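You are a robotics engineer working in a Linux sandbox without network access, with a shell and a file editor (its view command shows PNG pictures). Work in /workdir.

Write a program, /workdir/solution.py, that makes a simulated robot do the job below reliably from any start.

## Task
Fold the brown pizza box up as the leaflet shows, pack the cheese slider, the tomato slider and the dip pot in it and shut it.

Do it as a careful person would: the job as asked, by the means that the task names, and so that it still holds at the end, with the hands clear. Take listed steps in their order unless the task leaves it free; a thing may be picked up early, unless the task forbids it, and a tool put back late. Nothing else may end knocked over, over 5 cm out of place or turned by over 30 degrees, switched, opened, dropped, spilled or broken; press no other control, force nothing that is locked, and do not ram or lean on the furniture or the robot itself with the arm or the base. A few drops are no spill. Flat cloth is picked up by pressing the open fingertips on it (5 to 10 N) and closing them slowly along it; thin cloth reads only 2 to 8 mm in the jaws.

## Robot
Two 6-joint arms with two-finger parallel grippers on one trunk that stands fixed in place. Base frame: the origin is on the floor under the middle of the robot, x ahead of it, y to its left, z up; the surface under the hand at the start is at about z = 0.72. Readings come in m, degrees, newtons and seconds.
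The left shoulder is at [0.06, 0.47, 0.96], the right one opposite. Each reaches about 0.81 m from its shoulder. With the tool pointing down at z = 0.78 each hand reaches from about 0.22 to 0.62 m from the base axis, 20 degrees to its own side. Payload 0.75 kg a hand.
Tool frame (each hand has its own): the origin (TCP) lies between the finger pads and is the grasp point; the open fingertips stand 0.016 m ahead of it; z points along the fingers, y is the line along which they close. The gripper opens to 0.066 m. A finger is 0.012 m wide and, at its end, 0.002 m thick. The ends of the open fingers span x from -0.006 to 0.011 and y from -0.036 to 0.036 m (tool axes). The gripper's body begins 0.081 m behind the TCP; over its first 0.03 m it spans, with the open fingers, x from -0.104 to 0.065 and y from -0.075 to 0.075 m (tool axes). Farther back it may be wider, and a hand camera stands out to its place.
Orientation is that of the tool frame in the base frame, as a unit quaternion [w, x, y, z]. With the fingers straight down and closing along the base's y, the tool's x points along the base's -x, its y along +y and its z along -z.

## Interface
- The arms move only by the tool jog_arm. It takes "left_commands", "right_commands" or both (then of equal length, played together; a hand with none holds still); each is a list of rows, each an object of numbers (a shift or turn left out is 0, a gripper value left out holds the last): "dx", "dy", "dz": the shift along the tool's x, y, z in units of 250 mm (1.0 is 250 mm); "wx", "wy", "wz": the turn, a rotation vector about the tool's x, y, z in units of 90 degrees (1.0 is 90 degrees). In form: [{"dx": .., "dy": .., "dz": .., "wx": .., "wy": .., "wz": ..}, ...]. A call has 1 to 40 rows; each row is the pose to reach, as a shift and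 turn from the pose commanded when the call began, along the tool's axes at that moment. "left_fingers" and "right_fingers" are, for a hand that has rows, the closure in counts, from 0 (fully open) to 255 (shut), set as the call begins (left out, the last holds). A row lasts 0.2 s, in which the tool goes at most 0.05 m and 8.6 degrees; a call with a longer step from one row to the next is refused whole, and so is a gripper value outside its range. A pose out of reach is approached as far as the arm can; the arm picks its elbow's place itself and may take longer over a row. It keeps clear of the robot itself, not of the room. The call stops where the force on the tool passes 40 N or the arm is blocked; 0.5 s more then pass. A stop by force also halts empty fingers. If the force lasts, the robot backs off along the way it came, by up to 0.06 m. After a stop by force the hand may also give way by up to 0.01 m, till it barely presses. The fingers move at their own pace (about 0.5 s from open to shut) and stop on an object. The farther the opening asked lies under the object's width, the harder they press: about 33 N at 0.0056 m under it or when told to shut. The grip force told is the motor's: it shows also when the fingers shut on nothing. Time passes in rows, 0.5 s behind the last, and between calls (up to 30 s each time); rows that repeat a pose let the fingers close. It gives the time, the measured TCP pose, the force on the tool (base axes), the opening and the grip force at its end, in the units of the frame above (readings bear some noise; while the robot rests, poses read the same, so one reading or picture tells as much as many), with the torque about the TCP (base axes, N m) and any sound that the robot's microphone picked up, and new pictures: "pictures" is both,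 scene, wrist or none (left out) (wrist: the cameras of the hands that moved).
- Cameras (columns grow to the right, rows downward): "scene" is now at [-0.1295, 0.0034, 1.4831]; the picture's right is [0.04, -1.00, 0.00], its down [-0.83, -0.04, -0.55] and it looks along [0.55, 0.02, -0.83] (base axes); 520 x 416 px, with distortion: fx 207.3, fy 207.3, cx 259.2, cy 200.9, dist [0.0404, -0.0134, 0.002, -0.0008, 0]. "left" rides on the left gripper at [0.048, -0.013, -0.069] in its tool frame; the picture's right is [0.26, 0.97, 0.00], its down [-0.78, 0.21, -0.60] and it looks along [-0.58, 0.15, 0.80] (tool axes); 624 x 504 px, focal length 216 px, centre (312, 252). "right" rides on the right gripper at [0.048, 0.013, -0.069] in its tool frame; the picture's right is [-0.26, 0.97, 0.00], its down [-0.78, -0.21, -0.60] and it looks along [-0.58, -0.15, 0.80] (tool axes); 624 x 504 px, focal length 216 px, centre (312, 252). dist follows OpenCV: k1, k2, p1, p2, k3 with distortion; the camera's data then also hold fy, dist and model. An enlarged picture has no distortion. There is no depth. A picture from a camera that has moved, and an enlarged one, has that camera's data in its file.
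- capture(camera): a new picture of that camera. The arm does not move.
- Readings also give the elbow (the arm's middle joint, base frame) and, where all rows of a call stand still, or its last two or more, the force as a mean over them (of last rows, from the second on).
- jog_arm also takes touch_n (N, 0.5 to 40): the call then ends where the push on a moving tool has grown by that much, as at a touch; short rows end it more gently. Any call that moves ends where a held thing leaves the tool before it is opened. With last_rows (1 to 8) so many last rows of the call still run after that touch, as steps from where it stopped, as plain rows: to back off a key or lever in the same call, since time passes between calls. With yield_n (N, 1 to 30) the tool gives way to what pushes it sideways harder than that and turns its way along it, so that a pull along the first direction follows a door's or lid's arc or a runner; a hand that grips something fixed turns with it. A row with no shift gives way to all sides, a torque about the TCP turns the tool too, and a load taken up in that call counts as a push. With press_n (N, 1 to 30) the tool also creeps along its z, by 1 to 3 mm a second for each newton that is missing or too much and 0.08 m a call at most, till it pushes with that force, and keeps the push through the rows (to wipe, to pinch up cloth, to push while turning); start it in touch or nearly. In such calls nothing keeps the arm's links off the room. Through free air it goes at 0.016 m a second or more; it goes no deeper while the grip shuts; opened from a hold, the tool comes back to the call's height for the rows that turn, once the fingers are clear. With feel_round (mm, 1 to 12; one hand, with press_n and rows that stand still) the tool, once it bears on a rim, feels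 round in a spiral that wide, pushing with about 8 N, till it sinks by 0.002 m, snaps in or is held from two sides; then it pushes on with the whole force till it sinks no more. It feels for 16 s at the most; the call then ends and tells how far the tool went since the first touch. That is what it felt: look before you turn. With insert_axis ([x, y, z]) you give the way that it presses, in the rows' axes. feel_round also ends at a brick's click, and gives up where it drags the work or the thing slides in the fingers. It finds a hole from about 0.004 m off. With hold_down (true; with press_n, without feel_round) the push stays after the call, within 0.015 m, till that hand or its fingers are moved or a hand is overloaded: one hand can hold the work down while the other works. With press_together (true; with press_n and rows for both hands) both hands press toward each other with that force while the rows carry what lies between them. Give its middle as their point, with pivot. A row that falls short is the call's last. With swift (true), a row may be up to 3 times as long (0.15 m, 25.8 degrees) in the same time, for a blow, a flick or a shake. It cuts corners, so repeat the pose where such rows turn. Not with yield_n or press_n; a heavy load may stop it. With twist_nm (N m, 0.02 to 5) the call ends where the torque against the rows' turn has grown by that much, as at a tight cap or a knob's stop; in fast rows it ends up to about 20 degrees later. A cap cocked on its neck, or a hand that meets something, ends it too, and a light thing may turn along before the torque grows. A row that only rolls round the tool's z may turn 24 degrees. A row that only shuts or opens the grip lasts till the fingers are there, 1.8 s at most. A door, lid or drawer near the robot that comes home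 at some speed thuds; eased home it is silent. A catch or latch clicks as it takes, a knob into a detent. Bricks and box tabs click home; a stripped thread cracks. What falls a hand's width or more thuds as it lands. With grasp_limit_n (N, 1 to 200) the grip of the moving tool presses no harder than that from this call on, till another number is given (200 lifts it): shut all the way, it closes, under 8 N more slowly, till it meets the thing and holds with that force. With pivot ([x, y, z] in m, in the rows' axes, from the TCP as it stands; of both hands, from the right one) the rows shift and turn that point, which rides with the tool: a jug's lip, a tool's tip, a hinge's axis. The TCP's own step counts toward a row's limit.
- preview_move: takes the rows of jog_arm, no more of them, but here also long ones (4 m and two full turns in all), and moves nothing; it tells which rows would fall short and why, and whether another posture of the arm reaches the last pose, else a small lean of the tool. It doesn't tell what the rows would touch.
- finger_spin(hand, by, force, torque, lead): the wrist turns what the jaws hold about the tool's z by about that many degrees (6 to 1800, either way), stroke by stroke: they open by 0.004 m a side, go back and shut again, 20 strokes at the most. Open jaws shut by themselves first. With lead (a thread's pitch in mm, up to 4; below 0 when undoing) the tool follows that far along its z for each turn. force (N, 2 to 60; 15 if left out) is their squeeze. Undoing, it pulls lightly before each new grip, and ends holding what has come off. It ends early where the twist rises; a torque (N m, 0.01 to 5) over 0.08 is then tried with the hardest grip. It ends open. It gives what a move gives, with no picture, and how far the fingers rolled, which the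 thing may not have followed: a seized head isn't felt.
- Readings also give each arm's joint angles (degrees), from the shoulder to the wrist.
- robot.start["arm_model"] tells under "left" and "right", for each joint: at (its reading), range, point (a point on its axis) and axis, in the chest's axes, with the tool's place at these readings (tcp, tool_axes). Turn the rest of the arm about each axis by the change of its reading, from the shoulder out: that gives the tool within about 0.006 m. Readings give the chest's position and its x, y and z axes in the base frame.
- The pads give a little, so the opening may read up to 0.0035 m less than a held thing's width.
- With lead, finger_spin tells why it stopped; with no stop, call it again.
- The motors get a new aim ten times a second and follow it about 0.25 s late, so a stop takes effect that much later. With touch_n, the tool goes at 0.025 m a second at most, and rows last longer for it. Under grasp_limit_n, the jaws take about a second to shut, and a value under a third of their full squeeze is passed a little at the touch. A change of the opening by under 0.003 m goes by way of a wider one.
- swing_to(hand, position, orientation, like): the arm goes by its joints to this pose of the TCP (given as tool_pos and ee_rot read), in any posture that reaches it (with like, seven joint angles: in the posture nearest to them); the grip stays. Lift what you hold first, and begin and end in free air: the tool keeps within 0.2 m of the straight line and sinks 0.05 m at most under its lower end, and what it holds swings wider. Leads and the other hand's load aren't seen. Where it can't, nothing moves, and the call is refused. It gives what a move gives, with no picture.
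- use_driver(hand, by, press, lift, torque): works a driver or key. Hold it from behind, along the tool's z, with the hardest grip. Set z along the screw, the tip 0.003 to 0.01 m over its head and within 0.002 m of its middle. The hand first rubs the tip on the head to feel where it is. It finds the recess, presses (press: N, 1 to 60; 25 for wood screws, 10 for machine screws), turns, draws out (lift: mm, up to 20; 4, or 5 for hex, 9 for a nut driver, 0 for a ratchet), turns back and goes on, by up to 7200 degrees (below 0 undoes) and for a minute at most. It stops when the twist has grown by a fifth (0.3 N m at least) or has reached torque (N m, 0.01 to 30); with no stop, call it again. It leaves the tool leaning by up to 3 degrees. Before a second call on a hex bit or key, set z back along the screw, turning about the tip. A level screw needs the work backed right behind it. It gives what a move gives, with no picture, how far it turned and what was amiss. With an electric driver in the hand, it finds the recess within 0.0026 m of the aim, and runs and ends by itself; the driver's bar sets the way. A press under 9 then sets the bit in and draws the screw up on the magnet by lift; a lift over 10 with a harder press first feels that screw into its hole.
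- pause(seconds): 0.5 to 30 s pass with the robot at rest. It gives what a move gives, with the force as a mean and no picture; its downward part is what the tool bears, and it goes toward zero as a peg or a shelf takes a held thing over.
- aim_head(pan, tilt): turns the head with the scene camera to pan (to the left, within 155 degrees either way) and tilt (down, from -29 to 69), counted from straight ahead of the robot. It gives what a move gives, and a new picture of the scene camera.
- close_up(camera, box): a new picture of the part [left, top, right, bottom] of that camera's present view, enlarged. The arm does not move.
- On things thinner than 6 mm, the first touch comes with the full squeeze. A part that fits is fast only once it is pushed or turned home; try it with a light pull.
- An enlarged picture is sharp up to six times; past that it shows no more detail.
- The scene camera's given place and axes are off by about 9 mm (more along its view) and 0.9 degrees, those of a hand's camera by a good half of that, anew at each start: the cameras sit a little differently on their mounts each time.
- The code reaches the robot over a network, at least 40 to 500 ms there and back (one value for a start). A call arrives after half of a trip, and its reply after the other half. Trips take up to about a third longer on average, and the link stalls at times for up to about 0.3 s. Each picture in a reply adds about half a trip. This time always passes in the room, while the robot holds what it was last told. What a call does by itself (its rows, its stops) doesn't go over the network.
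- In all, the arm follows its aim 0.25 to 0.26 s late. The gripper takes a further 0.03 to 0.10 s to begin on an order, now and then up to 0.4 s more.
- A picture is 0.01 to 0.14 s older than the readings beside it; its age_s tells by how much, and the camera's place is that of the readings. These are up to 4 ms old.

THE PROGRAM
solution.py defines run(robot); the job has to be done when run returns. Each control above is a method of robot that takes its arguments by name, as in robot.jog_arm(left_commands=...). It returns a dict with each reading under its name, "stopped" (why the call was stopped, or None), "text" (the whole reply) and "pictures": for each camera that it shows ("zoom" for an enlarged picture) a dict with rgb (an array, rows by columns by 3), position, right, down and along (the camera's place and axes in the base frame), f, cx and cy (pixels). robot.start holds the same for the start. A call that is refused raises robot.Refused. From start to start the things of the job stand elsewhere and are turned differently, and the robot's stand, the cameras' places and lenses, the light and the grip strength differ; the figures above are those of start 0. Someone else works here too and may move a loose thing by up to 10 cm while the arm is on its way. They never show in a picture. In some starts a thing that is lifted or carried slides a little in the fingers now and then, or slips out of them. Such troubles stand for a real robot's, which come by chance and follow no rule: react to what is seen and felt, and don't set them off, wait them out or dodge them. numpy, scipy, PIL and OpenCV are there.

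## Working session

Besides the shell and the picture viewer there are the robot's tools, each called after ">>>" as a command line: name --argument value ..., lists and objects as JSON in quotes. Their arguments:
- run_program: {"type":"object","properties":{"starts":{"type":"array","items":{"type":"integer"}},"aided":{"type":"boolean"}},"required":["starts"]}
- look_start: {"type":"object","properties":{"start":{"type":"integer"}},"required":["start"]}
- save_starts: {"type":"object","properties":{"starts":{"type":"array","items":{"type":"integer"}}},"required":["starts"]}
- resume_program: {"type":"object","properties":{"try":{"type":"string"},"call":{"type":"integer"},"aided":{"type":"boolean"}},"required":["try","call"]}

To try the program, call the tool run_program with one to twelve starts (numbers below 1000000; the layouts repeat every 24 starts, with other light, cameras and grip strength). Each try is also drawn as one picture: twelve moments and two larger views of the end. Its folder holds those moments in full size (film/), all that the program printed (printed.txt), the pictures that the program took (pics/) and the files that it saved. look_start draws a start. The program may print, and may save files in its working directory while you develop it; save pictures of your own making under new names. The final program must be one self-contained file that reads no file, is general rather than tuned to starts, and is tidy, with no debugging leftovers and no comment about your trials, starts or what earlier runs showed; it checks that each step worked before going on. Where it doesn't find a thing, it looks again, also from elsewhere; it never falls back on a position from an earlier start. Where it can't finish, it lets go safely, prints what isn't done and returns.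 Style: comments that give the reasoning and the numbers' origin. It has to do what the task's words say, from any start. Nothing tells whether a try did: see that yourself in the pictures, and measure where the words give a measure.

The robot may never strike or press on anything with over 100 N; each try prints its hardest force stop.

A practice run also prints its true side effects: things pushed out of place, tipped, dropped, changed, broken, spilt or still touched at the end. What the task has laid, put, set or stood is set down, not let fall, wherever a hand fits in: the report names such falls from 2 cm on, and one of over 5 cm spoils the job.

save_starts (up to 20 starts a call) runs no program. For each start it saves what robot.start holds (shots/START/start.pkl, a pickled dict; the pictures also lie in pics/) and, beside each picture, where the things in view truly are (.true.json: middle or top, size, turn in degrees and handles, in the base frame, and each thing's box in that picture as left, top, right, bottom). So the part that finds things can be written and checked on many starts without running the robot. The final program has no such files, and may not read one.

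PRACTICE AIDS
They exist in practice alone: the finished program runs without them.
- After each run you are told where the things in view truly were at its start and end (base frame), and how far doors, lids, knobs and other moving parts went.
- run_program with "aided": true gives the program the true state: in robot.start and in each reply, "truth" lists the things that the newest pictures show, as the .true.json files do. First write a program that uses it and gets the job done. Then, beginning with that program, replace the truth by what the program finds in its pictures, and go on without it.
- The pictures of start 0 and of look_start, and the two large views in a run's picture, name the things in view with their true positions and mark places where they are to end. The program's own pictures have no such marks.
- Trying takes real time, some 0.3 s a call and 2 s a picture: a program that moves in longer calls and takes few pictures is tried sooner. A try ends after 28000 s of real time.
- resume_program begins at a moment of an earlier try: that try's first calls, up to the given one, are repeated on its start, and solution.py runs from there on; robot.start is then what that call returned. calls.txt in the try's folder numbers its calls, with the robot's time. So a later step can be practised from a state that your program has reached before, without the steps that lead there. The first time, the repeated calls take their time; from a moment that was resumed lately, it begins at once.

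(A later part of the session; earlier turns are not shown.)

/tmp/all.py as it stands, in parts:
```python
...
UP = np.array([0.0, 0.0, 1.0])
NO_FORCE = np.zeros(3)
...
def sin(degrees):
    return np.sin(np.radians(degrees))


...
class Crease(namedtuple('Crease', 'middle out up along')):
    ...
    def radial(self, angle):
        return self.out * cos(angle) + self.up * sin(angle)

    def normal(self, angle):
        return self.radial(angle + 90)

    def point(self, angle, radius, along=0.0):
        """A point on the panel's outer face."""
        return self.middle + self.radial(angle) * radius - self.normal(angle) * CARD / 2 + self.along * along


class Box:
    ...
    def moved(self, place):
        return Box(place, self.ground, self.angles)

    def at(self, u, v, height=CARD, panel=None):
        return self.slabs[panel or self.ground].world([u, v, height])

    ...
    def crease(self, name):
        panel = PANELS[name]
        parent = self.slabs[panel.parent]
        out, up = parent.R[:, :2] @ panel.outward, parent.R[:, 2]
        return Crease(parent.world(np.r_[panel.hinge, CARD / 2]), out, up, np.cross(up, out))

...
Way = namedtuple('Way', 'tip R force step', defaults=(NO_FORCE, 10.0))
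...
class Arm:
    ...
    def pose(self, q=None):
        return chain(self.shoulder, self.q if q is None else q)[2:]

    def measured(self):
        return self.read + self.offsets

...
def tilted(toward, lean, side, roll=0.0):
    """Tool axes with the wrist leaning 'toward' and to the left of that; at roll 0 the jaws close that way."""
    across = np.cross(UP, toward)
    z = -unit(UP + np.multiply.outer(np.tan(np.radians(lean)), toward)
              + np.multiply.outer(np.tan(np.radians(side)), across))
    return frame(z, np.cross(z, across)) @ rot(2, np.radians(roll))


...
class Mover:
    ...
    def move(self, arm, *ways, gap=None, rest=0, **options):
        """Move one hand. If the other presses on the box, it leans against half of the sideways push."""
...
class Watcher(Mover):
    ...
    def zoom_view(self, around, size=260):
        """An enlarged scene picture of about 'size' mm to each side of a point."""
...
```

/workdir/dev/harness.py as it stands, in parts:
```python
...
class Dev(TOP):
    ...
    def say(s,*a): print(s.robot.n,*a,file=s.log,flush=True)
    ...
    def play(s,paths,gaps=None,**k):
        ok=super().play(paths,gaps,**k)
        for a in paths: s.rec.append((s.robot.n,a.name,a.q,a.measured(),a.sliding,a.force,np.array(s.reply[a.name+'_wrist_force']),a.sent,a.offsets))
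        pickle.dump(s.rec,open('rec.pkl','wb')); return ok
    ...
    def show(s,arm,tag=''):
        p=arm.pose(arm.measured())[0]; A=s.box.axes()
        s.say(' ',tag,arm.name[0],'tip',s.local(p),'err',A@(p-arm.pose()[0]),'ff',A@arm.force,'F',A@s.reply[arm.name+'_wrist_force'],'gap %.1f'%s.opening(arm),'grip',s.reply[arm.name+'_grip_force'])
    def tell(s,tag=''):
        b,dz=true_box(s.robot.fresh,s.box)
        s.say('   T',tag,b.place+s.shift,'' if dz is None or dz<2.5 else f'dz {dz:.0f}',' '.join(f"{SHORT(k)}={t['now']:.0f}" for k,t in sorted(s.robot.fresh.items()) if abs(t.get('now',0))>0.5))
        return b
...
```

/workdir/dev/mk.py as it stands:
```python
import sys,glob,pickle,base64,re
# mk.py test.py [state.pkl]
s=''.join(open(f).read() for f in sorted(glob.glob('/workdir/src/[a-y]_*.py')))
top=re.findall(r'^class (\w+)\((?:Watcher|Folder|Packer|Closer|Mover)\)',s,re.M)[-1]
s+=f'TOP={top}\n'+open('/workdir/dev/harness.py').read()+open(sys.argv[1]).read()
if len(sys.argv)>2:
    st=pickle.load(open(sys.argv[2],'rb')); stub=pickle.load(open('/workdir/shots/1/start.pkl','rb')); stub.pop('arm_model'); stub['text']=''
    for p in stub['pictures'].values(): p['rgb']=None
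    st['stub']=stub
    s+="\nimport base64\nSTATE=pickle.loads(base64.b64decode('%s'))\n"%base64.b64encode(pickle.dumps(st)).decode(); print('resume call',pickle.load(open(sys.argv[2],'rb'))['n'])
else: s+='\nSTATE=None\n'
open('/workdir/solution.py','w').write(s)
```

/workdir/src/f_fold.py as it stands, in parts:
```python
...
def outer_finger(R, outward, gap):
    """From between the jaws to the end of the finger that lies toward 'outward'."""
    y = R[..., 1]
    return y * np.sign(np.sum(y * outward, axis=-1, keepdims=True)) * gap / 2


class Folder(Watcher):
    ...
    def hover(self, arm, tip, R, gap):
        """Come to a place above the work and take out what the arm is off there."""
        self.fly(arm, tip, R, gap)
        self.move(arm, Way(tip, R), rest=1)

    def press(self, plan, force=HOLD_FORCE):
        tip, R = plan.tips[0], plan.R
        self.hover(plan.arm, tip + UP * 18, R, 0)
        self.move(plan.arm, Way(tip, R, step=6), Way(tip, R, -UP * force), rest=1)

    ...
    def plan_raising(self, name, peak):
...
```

```bash
cd /workdir; cat $(ls -d runs/*|tail -1)/log.txt | cut -c1-200
```

```text
39 team 86 apart 101: l 26 at [65. 75.] z [-0.55, -0.17] q [-64.  56.  70. -43.  33.  67.] | r 30 at [-65. -75.] z [-0.02, 0.07] q [  30.   25.  128.    6.   30. -147.]
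46 slide [array([5.3, 1.6, 2.6]), array([-0.3,  1.1, -0.5])]
47 slide [array([4.3, 1. , 3. ]), array([-0.4,  0.7, -0.5])]
51    T look [ 300.3 -193.    52.5]  
51 STATE placed t=112
51 team 77 apart 37: r 25 at [  50. -140.] z [-0.12, 0.23] q [ 27.  47.  82.  10.  63. -32.] | l 23 at [70. 43.] z [-0.03, -0.6] q [ -73.   56.   72.   44.   28. -123.]
57   start r tip [  52.8 -128.7    6.4] err [2.8 3.5 1.1] ff [-0.  11.5 -5. ] F [  3.1 -18.2   6.6] gap 42.1 grip 7.0
58   side-=8.7 r tip [  49.9 -127.4   14.6] err [-0.1  4.  -1.5] ff [ 0.  11.5 -1.3] F [  2.7 -16.3  -3.9] gap 42.1 grip 6.8
59   side-=0.0 r tip [ 57.2 -74.8  23.6] err [ 7.2 52.1 -6.3] ff [-0.  11.  -3.7] F [ 5.5 -1.4 -3. ] gap 40.0 grip 0.1
63   start r tip [  50.7 -128.8    6.4] err [0.7 2.6 1.1] ff [ 0.   6.  -5.4] F [-0.3 -9.7  9. ] gap 40.8 grip 2.5
64   side-=0.4 r tip [ 53.7 -96.5  21.9] err [ 3.7 28.9 -2.6] ff [-0.   5.6 -1.2] F [ 5.1 -1.9 -3.5] gap 40.0 grip 0.1
65   side-=0.4 r tip [ 51.9 -95.4  41. ] err [ 1.9 10.5  1.3] ff [0.  2.3 1.5] F [ 5.  -2.1 -2.7] gap 40.0 grip 0.0
66   side-=0.4 r tip [ 52.9 -65.   49.1] err [ 2.9 16.7 -0.1] ff [0.  3.7 0.3] F [ 4.7 -2.2 -2.5] gap 40.0 grip 0.1
67   side-=0.4 r tip [ 52.1 -42.6  44.4] err [ 2.1 17.5 -1.5] ff [ 0.   4.2 -2. ] F [ 3.7 -1.  -0.4] gap 40.0 grip 0.0
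68   side-=0.4 r tip [ 50.6 -31.2  33.6] err [ 0.6 14.5 -2.4] ff [-0.   3.6 -4. ] F [ 0.7 -0.3  1.1] gap 40.0 grip 0.1
73    T look [ 298.1 -191.7   52.1]  
76   start r tip [  51.3 -130.     6.6] err [1.5 2.3 1.3] ff [-0.  11.5 -5. ] F [ -1.9 -16.9   4.6] gap 42.4 grip 7.4
77   side-=10.4 r tip [  51.2 -128.8   15.9] err [ 1.4  2.6 -0.3] ff [ 0.  11.5 -1.3] F [  4.1 -18.1  -4. ] gap 42.4 grip 7.3
78   side-=5.1 r tip [ 56.2 -86.1  28.6] err [ 6.3 40.8 -1.3] ff [ 0.  11.  -3.7] F [ 3.9  0.2 -1. ] gap 40.0 grip 0.0
82   start r tip [  50.6 -129.3    6.3] err [0.8 2.  1. ] ff [ 0.   6.  -5.4] F [  0.7 -10.8   9.8] gap 41.1 grip 3.1
83   side-=22.1 r tip [  50.6 -125.3   22.2] err [ 0.8  0.1 -2.4] ff [-0.   5.6 -1.2] F [  4.7 -11.3  -4.6] gap 41.3 grip 4.9
84   side-=44.6 r tip [  48.2 -113.6   40.1] err [-1.7 -7.7  0.4] ff [-0.   2.3  1.5] F [ 4.8 -7.4 -1.7] gap 40.8 grip 2.9
85   side-=85.1 r tip [ 50.9 -79.7  48.8] err [ 1.1  2.  -0.3] ff [0.  3.7 0.3] F [ 3.2 -7.2 -1.4] gap 40.6 grip 1.9
86   side-=121.9 r tip [ 51.3 -52.7  44.9] err [ 1.5  7.4 -1.1] ff [ 0.   4.2 -2. ] F [ 3.3 -5.8 -0.1] gap 40.6 grip 1.0
87   side-=136.7 r tip [ 51.2 -43.8  37.6] err [1.4 1.9 1.7] ff [ 0.   3.6 -4. ] F [-0.6 -4.6  7.6] gap 40.3 grip 0.9
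92    T look [ 296.3 -190.9   51.2]  S-=83
93 STATE side1 t=223
93 team 8 apart 34: l -43 at [ 50. 140.] z [-0.45, -0.16] q [-66.  47.  86. -40.  31. -83.] | r 21 at [ 30. -44.] z [-0.06, 0.37] q [ 33.  40. 100.  24.  53.  43.]
97 | left hand out of reach, approached as far as the arm can: row 14 (row 14: the arm would meet the robot's body; short by 0.021 m and 7.0 degrees)
98 | left hand out of reach, approached as far as the arm can: row 1 (row 1: the arm would meet the robot's body; short by 0.01 m and 3.0 degrees)
99 | left hand out of reach, approached as far as the arm can: row 2 (row 2: the arm would meet the robot's body; short by 0.004 m and 0.0 degrees)
99   start l tip [ 49.4 137.9  32.6] err [-0.6  5.9 26.9] ff [ -0.  -11.5  -5. ] F [1.6 4.7 1.5] gap 40.0 grip 0.1
100   side+=0.1 l tip [ 54.5 145.7  30.7] err [ 4.5 14.6 15.7] ff [ -0.  -11.5  -1.3] F [-0.1 -1.8 -2.5] gap 40.0 grip 0.1
101   side+=0.1 l tip [ 50.5 142.5  40.1] err [ 0.5 15.8 11.4] ff [  0.  -11.   -3.7] F [ 0.5  0.2 -3.4] gap 40.0 grip 0.1
102 | left hand out of reach, approached as far as the arm can: row 1 (row 1: the arm would meet the robot's body; short by 0.031 m and 3.0 degrees)
104 | left hand out of reach, approached as far as the arm can: row 1 (row 1: the arm would meet the robot's body; short by 0.011 m and 2.0 degrees)
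105 | left hand out of reach, approached as far as the arm can: row 1 (row 1: the arm would meet the robot's body; short by 0.003 m and 0.0 degrees)
105   start l tip [ 40.8 143.2  40. ] err [-9.2 11.9 34.3] ff [-0.  -6.  -5.4] F [ 6.1 10.2 15. ] gap 40.0 grip 0.1
106   side+=0.1 l tip [ 40.3 137.4  47.7] err [-9.7 11.9 24.4] ff [ 0.  -5.6 -1.2] F [2.6 2.8 0.4] gap 40.0 grip 0.0
107 | left hand out of reach, approached as far as the arm can: row 2 (row 2: the arm would meet the robot's body; short by 0.006 m and 1.0 degrees)
107 | stopped in row 3 (right hand): the force on the tool passed its limit at 40 N (the readings are from after the stop); the commanded pose is now the measured one
107   side+=0.2 l tip [ 34.7 141.5  48.1] err [0. 0. 0.] ff [0. 0. 0.] F [ 0.5 -0.8 -0.2] gap 39.8 grip 0.0
108   side+=0.2 l tip [61.9 69.7 53.2] err [ 11.9 -11.7   5.2] ff [-0.  -3.7  0.3] F [1.8 7.3 1.5] gap 40.0 grip 0.0
109   side+=0.2 l tip [65.8 49.3 46.8] err [ 15.8 -10.6   2.1] ff [-0.  -4.2 -2. ] F [2.4 7.1 1.3] gap 40.0 grip 0.0
110   side+=0.2 l tip [65.6 38.1 32.5] err [15.6 -7.3 -2.2] ff [-0.  -3.6 -4. ] F [2.6 7.8 1.5] gap 40.0 grip 0.0
115    T look [ 302.4 -196.1   50.8]  S-=80
116 | left hand out of reach, approached as far as the arm can: row 3 (row 3: the arm would meet the robot's body; short by 0.009 m and 0.0 degrees)
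118   start l tip [93.1 88.5 16.8] err [ 43.  -43.5  11.1] ff [  0.  -11.5  -5. ] F [2.  1.8 0.1] gap 40.0 grip 0.1
119   side+=1.3 l tip [93.1 96.1 20.3] err [ 43.  -35.    5.3] ff [  0.  -11.5  -1.3] F [-1.3 -3.5 -3. ] gap 40.0 grip 0.0
120   side+=1.3 l tip [91.5 93.3 31.4] err [ 41.3 -33.4   2.7] ff [ -0.  -11.   -3.7] F [ 1.  -0.1 -3.1] gap 40.0 grip 0.1
124   start l tip [ 73.1 112.7   9.4] err [ 23.  -18.6   3.7] ff [ 0.  -6.  -5.4] F [ 2.4  0.9 -1. ] gap 40.0 grip 0.1
125   side+=1.3 l tip [ 68.6 109.5  28.6] err [ 18.5 -16.    5.2] ff [ 0.  -5.6 -1.2] F [-0.5  2.  -2.5] gap 40.0 grip 0.1
126   side+=1.3 l tip [58.3 98.8 42.2] err [ 8.1 -7.5  3.8] ff [-0.  -2.3  1.5] F [2.6 5.5 1.7] gap 40.0 grip 0.2
127   side+=1.3 l tip [62.9 71.3 51.7] err [ 12.7 -10.2   3.8] ff [-0.  -3.7  0.3] F [3.  7.1 0.8] gap 40.0 grip 0.2
128   side+=1.3 l tip [67.1 50.3 43.9] err [17.  -9.6 -0.8] ff [ 0.  -4.2 -2. ] F [2.  8.5 1.4] gap 40.0 grip 0.0
129   side+=1.3 l tip [66.8 40.  30.1] err [16.6 -5.4 -4.6] ff [ 0.  -3.6 -4. ] F [1.8 8.3 1.3] gap 40.0 grip 0.0
134    T look [ 316.  -203.8   45.4]  S+=1 S-=80
137   start l tip [ 85.8 100.6  15.5] err [ 33.8 -31.5   9.9] ff [ -0.  -11.5  -5. ] F [ 0.3  0.1 -0.5] gap 40.0 grip 0.0
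138   side+=0.6 l tip [ 83.8 110.6  19.2] err [ 31.8 -20.6   4.2] ff [  0.  -11.5  -1.3] F [ 0.3  0.6 -2.1] gap 40.0 grip 0.2
139   side+=0.6 l tip [ 82.1 105.1  32.3] err [ 30.1 -21.7   3.6] ff [  0.  -11.   -3.7] F [ 0.1  0.5 -2.9] gap 40.0 grip 0.0
143   start l tip [ 72.5 113.1  11.4] err [ 20.6 -18.1   5.7] ff [-0.  -6.  -5.4] F [0.5 3.2 0.1] gap 40.0 grip 0.0
144   side+=0.6 l tip [ 70.  110.4  25.8] err [ 18.  -15.    2.4] ff [-0.  -5.6 -1.2] F [-0.6  0.2 -2.8] gap 40.0 grip 0.1
145   side+=0.6 l tip [58.2 99.9 41.3] err [ 6.2 -5.9  2.7] ff [-0.  -2.3  1.5] F [2.2 6.  1.6] gap 40.0 grip 0.1
146   side+=0.6 l tip [64.5 72.2 49.9] err [12.6 -9.3  1.9] ff [ 0.  -3.7  0.3] F [2.1 8.1 1.1] gap 40.0 grip 0.1
147   side+=0.6 l tip [67.2 51.1 43. ] err [15.2 -8.9 -1.8] ff [ 0.  -4.2 -2. ] F [1.5 8.5 2.1] gap 40.0 grip 0.1
148   side+=0.6 l tip [67.  39.7 28.3] err [15.1 -5.9 -6.5] ff [ 0.  -3.6 -4. ] F [1.6 9.7 1.2] gap 40.0 grip 0.0
153    T look [ 323.9 -210.4   43.1]  S+=1 S-=80
156   start l tip [ 85.7 103.7  16.8] err [ 32.9 -28.5  11.2] ff [  0.  -11.5  -5. ] F [ 0.   2.1 -0.1] gap 40.0 grip 0.0
157   side+=0.2 l tip [ 85.6 110.1  21.3] err [ 32.8 -21.2   6.3] ff [ -0.  -11.5  -1.3] F [-0.2 -1.6 -3. ] gap 40.0 grip 0.0
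158   side+=0.2 l tip [ 84.3 104.7  32.8] err [ 31.6 -22.2   4.1] ff [ -0.  -11.   -3.7] F [-0.2  0.7 -2.2] gap 40.0 grip 0.1
162   start l tip [ 69.6 115.7  12.6] err [ 16.9 -15.6   6.9] ff [ 0.  -6.  -5.4] F [0.6 2.2 0. ] gap 40.0 grip 0.0
163   side+=0.2 l tip [ 67.9 114.4  26. ] err [ 15.2 -10.9   2.6] ff [-0.  -5.6 -1.2] F [ 0.3  0.2 -3.1] gap 40.0 grip 0.0
164   side+=0.2 l tip [ 54.6 100.8  42.1] err [ 1.8 -5.   3.5] ff [-0.  -2.3  1.5] F [0.7 5.9 1.6] gap 40.0 grip 0.1
165   side+=0.2 l tip [63.  72.8 51.5] err [10.2 -8.8  3.6] ff [-0.  -3.7  0.3] F [2.  8.4 0.7] gap 40.0 grip 0.0
166   side+=0.2 l tip [65.6 52.  43.2] err [12.8 -8.  -1.5] ff [ 0.  -4.2 -2. ] F [2.1 9.3 1.9] gap 40.0 grip 0.1
167 | left hand out of reach, approached as far as the arm can: row 4 (row 4: joint 2 at its end (1 is at the shoulder); short by 0.005 m and 0.0 degrees)
167   side+=0.2 l tip [66.3 41.4 40.2] err [13.5 -4.3  5.4] ff [-0.  -3.6 -4. ] F [ 3.1 14.8  4. ] gap 40.0 grip 0.2
172    T look [ 328.3 -214.5   41.6]  S-=80
172 Traceback (most recent call last):
  File "solution.py", line 1201, in run
    try: test(d)
         ~~~~^^^
  File "solution.py", line 1210, in test
    d.raise_panel('side+',79,6,dwell=20); d.save('side2')
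    ~~~~~~~~~~~~~^^^^^^^^^^^^^^^^^^^^^^^
  File "solution.py", line 1047, in raise_panel
    raise GiveUp(f'the {name} does not stay up')
<run_path>.GiveUp: the side+ does not stay up

172 END t=451
```

```bash
cd /workdir; cat > dev/t2.py <<'E'
def test(d):
    name='side-'; work,hold=d.plan_raising(name,138); arm=work.arm; d.press(hold,22); flip=180.*(work.R[:,1]@d.box.crease(name).out<0)
    for sg,N,yaw,side,lift,top in((1,6,9,15,0,13),(-1,6,9,15,0,13),(1,6,14,20,0,13),(-1,4,14,20,0,13),(1,6,12,15,4,13),(-1,6,12,15,4,13),(1,6,12,18,0,45)):
        cr=d.box.crease(name); al=45; gap=40; P=4
        if d.box.angles[name]>5: break
        T=lambda l,s,r:tilted(cr.out,np.array(l*1.),np.array(s*1.),flip+r)
        RB=T(13,sg*side,0); hi=np.sign(RB[2,0])
        ro=min((yaw,-yaw),key=lambda r:hi*T(7,0,r)[:,0]@cr.out)
        RA,RM=T(7,-sg*3,ro),T(10,sg*side,ro)
        low=lambda R:-4.9*R[:,0]*np.sign(R[2,0])
        A=lambda R,p:p-outer_finger(R,cr.out,gap)-hi*4.9*R[:,0]
        B=lambda R,p:p-outer_finger(R,cr.out,gap)+hi*4.9*R[:,0]
        def rep(tag):
            t=d.robot.fresh.get(name,{}).get('now',-99); d.robot.fresh={}
            p,Rm=arm.pose(arm.measured()); f=p+outer_finger(Rm,cr.out,gap)-cr.middle+1.5*UP; a,b=f+hi*4.9*Rm[:,0],f-hi*4.9*Rm[:,0]
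            d.say(tag,'A %.1f %.1f B %.1f %.1f'%(a@cr.out,a[2],b@cr.out,b[2]),'true %.1f lagB %.1f'%(t,b[2]-55.2*sin(t)),'grip %.1f'%d.reply[arm.name+'_grip_force'],'F',np.array([cr.out,UP])@d.reply[arm.name+'_wrist_force']); return t
        d.say('==',sg,N,yaw,side,lift)
        e=cr.point(0,55.2,al); F=-cr.out*N; D=-UP*P*(lift==0)
        d.hover(arm,A(RA,e+cr.out*7)+UP*12,RA,gap)
        d.move(arm,Way(A(RA,e+cr.out*6),RA,NO_FORCE,5),Way(A(RA,e+cr.out*6),RA,-UP*P),Way(A(RA,e),RA,-UP*P,3),Way(A(RA,e),RA,F-UP*P),rest=1,pictures='scene'); rep('edge')
        h=9.8*abs(RM[2,0])+lift
        if lift: d.move(arm,Way(A(RA,e+UP*lift),RA,F,2),pictures='scene'); rep('lift')
        d.move(arm,Way(A(RM,e+UP*h),RM,F+D),rest=1,pictures='scene'); rep('roll')
        d.move(arm,Way(A(RB,e+UP*h),RB,F+D),rest=1,pictures='scene'); rep('yaw')
        for a in [9,13]+list(range(21,top+1,8)):
            d.move(arm,Way(A(RB,cr.point(a,55.2,al)),RB,-cr.radial(a)*(N if a<10 else 4)+cr.normal(a)*1,3),pictures='scene')
            if rep('a %d'%a)<1: break
        p=A(RB,cr.point(9,55.2,al)); d.move(arm,Way(p,RB),Way(p+cr.out*14,RB),Way(p+cr.out*14+UP*15,RB)); d.robot.fresh={}; d.zoom_view(d.box.at(0,0)); b=d.tell(); d.box=b.moved(b.place+d.shift)
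E
python3 dev/mk.py dev/t2.py runs/027_start1/state_placed.pkl; N=8 python3 dev/crash.py
```

```text
resume call 51
104 == 1 6 12 18 0
107 edge A 21.5 -3.7 B 23.2 -3.7 true -99.0 lagB 50.8 grip 0.1 F [-0.   0.8]
108 roll A 24.5 -1.0 B 25.5 -4.3 true -99.0 lagB 50.2 grip 0.1 F [-0.   0.8]
109 yaw A 38.8 7.7 B 38.0 5.0 true -99.0 lagB 59.5 grip 0.1 F [-0.   0.8]
110 a 9 A 29.4 18.7 B 28.5 16.0 true -99.0 lagB 70.5 grip 0.1 F [-0.   0.8]
112    T  [ 310.3 -150.3   54.3]  
112 END t=101
```

>>> resume_program --try "027_start1" --call 51 --aided true

```text
start 1: the program ran to its end; ended at 258 s after 72 calls; force stops 0; side effects: slider box is still touched; picture: runs/028_start1/film.png
truly, at the start (base frame, m): brown pizza box middle [0.288, -0.219, 0.721], turned 149.0 degrees; cheese slider middle [0.539, 0.097, 0.745], turned 143.0 degrees; brown pizza box inside top [0.287, -0.221, 0.723], turned 149.0 degrees; tomato slider middle [0.487, 0.027, 0.745], turned -177.0 degrees; dip pot middle [0.592, 0.168, 0.738], turned 143.0 degrees; brown pizza box front wall middle [0.35, -0.118, 0.721], turned to -0.0 degrees (shut 90.0, open 0.0); brown pizza box left front ear middle [0.455, -0.184, 0.721], turned to -0.0 degrees (shut 90.0, open 0.0); brown pizza box left side middle [0.394, -0.284, 0.721], turned to 0.0 degrees (shut 90.0, open 0.0); brown pizza box wall top middle [0.366, -0.091, 0.721], turned to -0.0 degrees (shut 90.0, open 0.0); brown pizza box inner wall middle [0.382, -0.065, 0.721], turned to -0.0 degrees (shut 90.0, open 0.0); brown pizza box right front ear middle [0.243, -0.055, 0.721], turned to -0.0 degrees (shut 90.0, open 0.0); order tray middle [0.539, 0.097, 0.724], turned 143.0 degrees; brown pizza box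 back wall middle [0.226, -0.321, 0.721], turned to -0.0 degrees (shut 90.0, open 0.0); brown pizza box right side middle [0.182, -0.155, 0.721], turned to 0.0 degrees (shut 90.0, open 0.0); brown pizza box left back ear middle [0.333, -0.384, 0.721], turned to 0.0 degrees (shut 90.0, open 0.0); pizza box leaflet middle [0.407, -0.51, 0.853], turned -131.0 degrees
truly, at the end (base frame, m): brown pizza box middle [0.292, -0.197, 0.721], turned 140.0 degrees; cheese slider middle [0.539, 0.097, 0.745], turned 143.0 degrees; brown pizza box inside top [0.291, -0.198, 0.723], turned 140.0 degrees; tomato slider middle [0.487, 0.027, 0.745], turned -177.0 degrees; dip pot middle [0.592, 0.168, 0.738], turned 143.0 degrees; brown pizza box front wall middle [0.37, -0.106, 0.722], turned to 0.1 degrees (shut 90.0, open 0.0); brown pizza box left front ear middle [0.462, -0.187, 0.729], turned to 0.0 degrees (shut 90.0, open 0.0); brown pizza box left side middle [0.386, -0.277, 0.729], turned to 16.3 degrees (shut 90.0, open 0.0); brown pizza box right front ear middle [0.274, -0.027, 0.722], turned to 0.0 degrees (shut 90.0, open 0.0); brown pizza box wall top middle [0.389, -0.083, 0.722], turned to -0.0 degrees (shut 90.0, open 0.0); brown pizza box right side middle [0.198, -0.117, 0.722], turned to 0.1 degrees (shut 90.0, open 0.0); brown pizza box inner wall middle [0.409, -0.059, 0.722], turned to -0.0 degrees (shut 90.0, open 0.0); brown pizza box left back ear middle [0.31, -0.366, 0.729], turned to 0.1 degrees (shut 90.0, open 0.0); brown pizza box back wall middle [0.215, -0.288, 0.722], turned to 0.0 degrees (shut 90.0, open 0.0); yellow t-shirt middle [0.675, -0.29, 0.764], its own corners (two of the hem, then the upper outer ends) [[0.614, -0.362, 0.723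], [0.669, -0.269, 0.722], [0.709, -0.438, 0.732], [0.584, -0.296, 0.721]], the middle of its top edge [0.775, -0.235, 0.724], 12% lying open; pizza box leaflet middle [0.41, -0.513, 0.853], turned -132.0 degrees
truly, parts that move: brown pizza box front wall turns from 90 (shut) to 0 (open) degrees: -0 at the start, -0 to 0.2 on the way, 0.1 at the end; brown pizza box left front ear turns from 90 (shut) to 0 (open) degrees: -0 at the start, -0 to -0 on the way, 0 at the end; brown pizza box left side turns from 90 (shut) to 0 (open) degrees: 0 at the start, 0 to 37.7 on the way, 16.3 at the end; brown pizza box wall top turns from 90 (shut) to 0 (open) degrees: -0 at the start, -0 to -0 on the way, -0 at the end; brown pizza box inner wall turns from 90 (shut) to 0 (open) degrees: -0 at the start, -0 to -0 on the way, -0 at the end; brown pizza box right front ear turns from 90 (shut) to 0 (open) degrees: -0 at the start, -0 to -0 on the way, 0 at the end; brown pizza box back wall turns from 90 (shut) to 0 (open) degrees: -0 at the start, -0 to 0.1 on the way, 0 at the end; brown pizza box right side turns from 90 (shut) to 0 (open) degrees: 0 at the start, 0 to 0.2 on the way, 0.1 at the end
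```

```bash
cd /workdir; cat $(ls -d runs/*|tail -1)/log.txt | cut -c1-200
```

```text
51 team 79 apart 43: r 24 at [  50. -140.] z [-0.16, 0.24] q [ 27.  48.  79.   9.  67. -31.] | l 25 at [70. 43.] z [-0.04, -0.61] q [-73.  56.  72.  46.  27. -36.]
54 == 1 6 9 15 0
57 edge A 52.2 0.9 B 53.7 1.1 true 0.1 lagB 1.0 grip 3.7 F [10.3  5.6]
58 roll A 52.1 3.7 B 53.0 1.0 true 3.2 lagB -2.1 grip 2.9 F [4.5 5.7]
59 yaw A 52.4 3.6 B 51.9 1.2 true 2.8 lagB -1.5 grip 0.9 F [1.9 3.2]
60 a 9 A 51.7 8.0 B 51.2 5.6 true 7.1 lagB -1.2 grip 3.1 F [ 8.4 -4.4]
61 a 13 A 49.7 13.0 B 49.1 10.5 true 0.4 lagB 10.1 grip 0.1 F [ 1.1 -2.7]
63    T  [ 299.5 -192.1   52.5]  
63 == -1 6 9 15 0
66 edge A 53.3 1.0 B 54.7 1.3 true 0.3 lagB 1.0 grip 3.3 F [9.7 3. ]
67 roll A 53.7 4.2 B 54.7 1.5 true 1.6 lagB -0.1 grip 1.9 F [5.8 1.4]
68 yaw A 53.9 4.1 B 53.4 1.7 true 1.2 lagB 0.6 grip 2.7 F [4.6 4.1]
69 a 9 A 53.4 6.6 B 52.8 4.3 true 4.1 lagB 0.4 grip 3.9 F [ 7.9 -4.5]
70 a 13 A 48.3 11.7 B 47.8 9.5 true 0.5 lagB 9.0 grip 0.0 F [ 2.3 -2.8]
72    T  [ 299.1 -191.9   52.4]  
72 == 1 6 14 20 0
75 edge A 53.5 0.9 B 55.9 1.1 true 0.4 lagB 0.7 grip 3.6 F [8.8 7.6]
76 roll A 53.1 4.4 B 54.8 0.9 true 2.3 lagB -1.3 grip 3.3 F [6.6 7.7]
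77 yaw A 54.0 4.1 B 53.4 1.0 true 1.4 lagB -0.3 grip 2.1 F [6.8 3.1]
78 a 9 A 53.5 7.2 B 52.8 4.1 true 4.4 lagB -0.2 grip 3.5 F [ 8.9 -4.2]
79 a 13 A 52.5 10.3 B 51.8 7.0 true 0.8 lagB 6.3 grip 0.0 F [ 2.7 -3. ]
81    T  [ 297.7 -191.9   51.8]  S-=1
81 == -1 4 14 20 0
84 edge A 58.2 0.9 B 60.5 1.1 true 0.8 lagB 0.3 grip 1.5 F [8.5 9.3]
85 roll A 56.2 4.7 B 57.9 1.2 true 0.8 lagB 0.4 grip 0.0 F [3.3 8.9]
86 yaw A 57.1 4.9 B 56.4 1.6 true 0.8 lagB 0.9 grip 1.3 F [3.2 9.7]
87 a 9 A 55.0 5.9 B 54.2 2.8 true 1.9 lagB 0.9 grip 3.1 F [ 5.7 -3. ]
88 a 13 A 54.1 8.7 B 53.5 5.6 true 4.7 lagB 1.1 grip 3.3 F [ 7.4 -3.8]
90    T  [ 297.3 -192.1   51.3]  S-=1
90 == 1 6 12 15 4
93 edge A 52.9 0.9 B 54.9 1.1 true 1.1 lagB 0.0 grip 4.5 F [9.4 4. ]
94 lift A 52.7 3.1 B 54.8 3.2 true 3.5 lagB -0.1 grip 4.7 F [11.1 -4.8]
95 roll A 52.4 6.1 B 53.9 3.3 true 7.2 lagB -3.6 grip 3.5 F [6.4 0.6]
96 yaw A 52.3 5.7 B 51.8 3.3 true 6.6 lagB -3.1 grip 3.5 F [ 6.7 -4. ]
97 a 9 A 52.0 7.7 B 51.5 5.3 true 8.7 lagB -3.1 grip 3.7 F [ 9.  -4.8]
98 a 13 A 52.8 9.1 B 52.3 6.5 true 8.4 lagB -1.5 grip 1.1 F [ 3.6 -4.9]
100    T  [ 296.5 -191.9   51.1]  
100 == -1 6 12 15 4
103 edge A 53.8 0.9 B 55.8 1.2 true 0.3 lagB 0.9 grip 3.0 F [8.1 6.3]
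104 lift A 53.3 3.4 B 55.3 3.6 true 2.8 lagB 1.0 grip 3.9 F [10.  -4.6]
105 roll A 53.6 4.7 B 55.2 2.0 true 4.1 lagB -1.9 grip 2.6 F [ 6.8 -3. ]
106 yaw A 53.1 6.2 B 52.5 3.8 true 5.4 lagB -1.4 grip 3.4 F [4.  0.2]
107 a 9 A 52.9 6.4 B 52.4 4.1 true 5.7 lagB -1.4 grip 2.8 F [ 8.4 -5.6]
108 a 13 A 53.3 8.8 B 52.8 6.5 true 6.9 lagB -0.1 grip 2.4 F [ 4.5 -4.9]
110    T  [ 295.3 -191.5   50.5]  S-=1
110 == 1 6 12 18 0
113 edge A 53.3 1.1 B 55.3 1.3 true 0.8 lagB 0.6 grip 4.1 F [8.6 2.2]
114 roll A 53.0 4.1 B 54.4 0.9 true 4.7 lagB -3.6 grip 3.7 F [6.9 4.6]
115 yaw A 52.9 4.0 B 52.3 1.2 true 4.6 lagB -3.3 grip 2.7 F [ 5.5 -0.3]
116 a 9 A 52.3 7.7 B 51.7 4.8 true 8.5 lagB -3.4 grip 3.3 F [ 8.6 -5.6]
117 a 13 A 53.2 10.0 B 52.5 7.0 true 8.9 lagB -1.5 grip 1.2 F [ 5.1 -5.6]
118 a 21 A 51.6 16.1 B 50.9 13.1 true 14.7 lagB -0.9 grip 3.6 F [ 9.  -5.8]
119 a 29 A 49.3 22.5 B 48.6 19.6 true 21.8 lagB -0.9 grip 3.7 F [ 8.  -6.7]
120 a 37 A 45.8 29.7 B 45.2 26.8 true 30.4 lagB -1.2 grip 3.0 F [ 8.9 -5.1]
121 a 45 A 42.1 35.8 B 41.5 32.9 true 37.7 lagB -0.9 grip 2.8 F [ 8.6 -3.5]
123    T  [ 293.9 -191.1   49.9]  S-=16
123 END t=257
```

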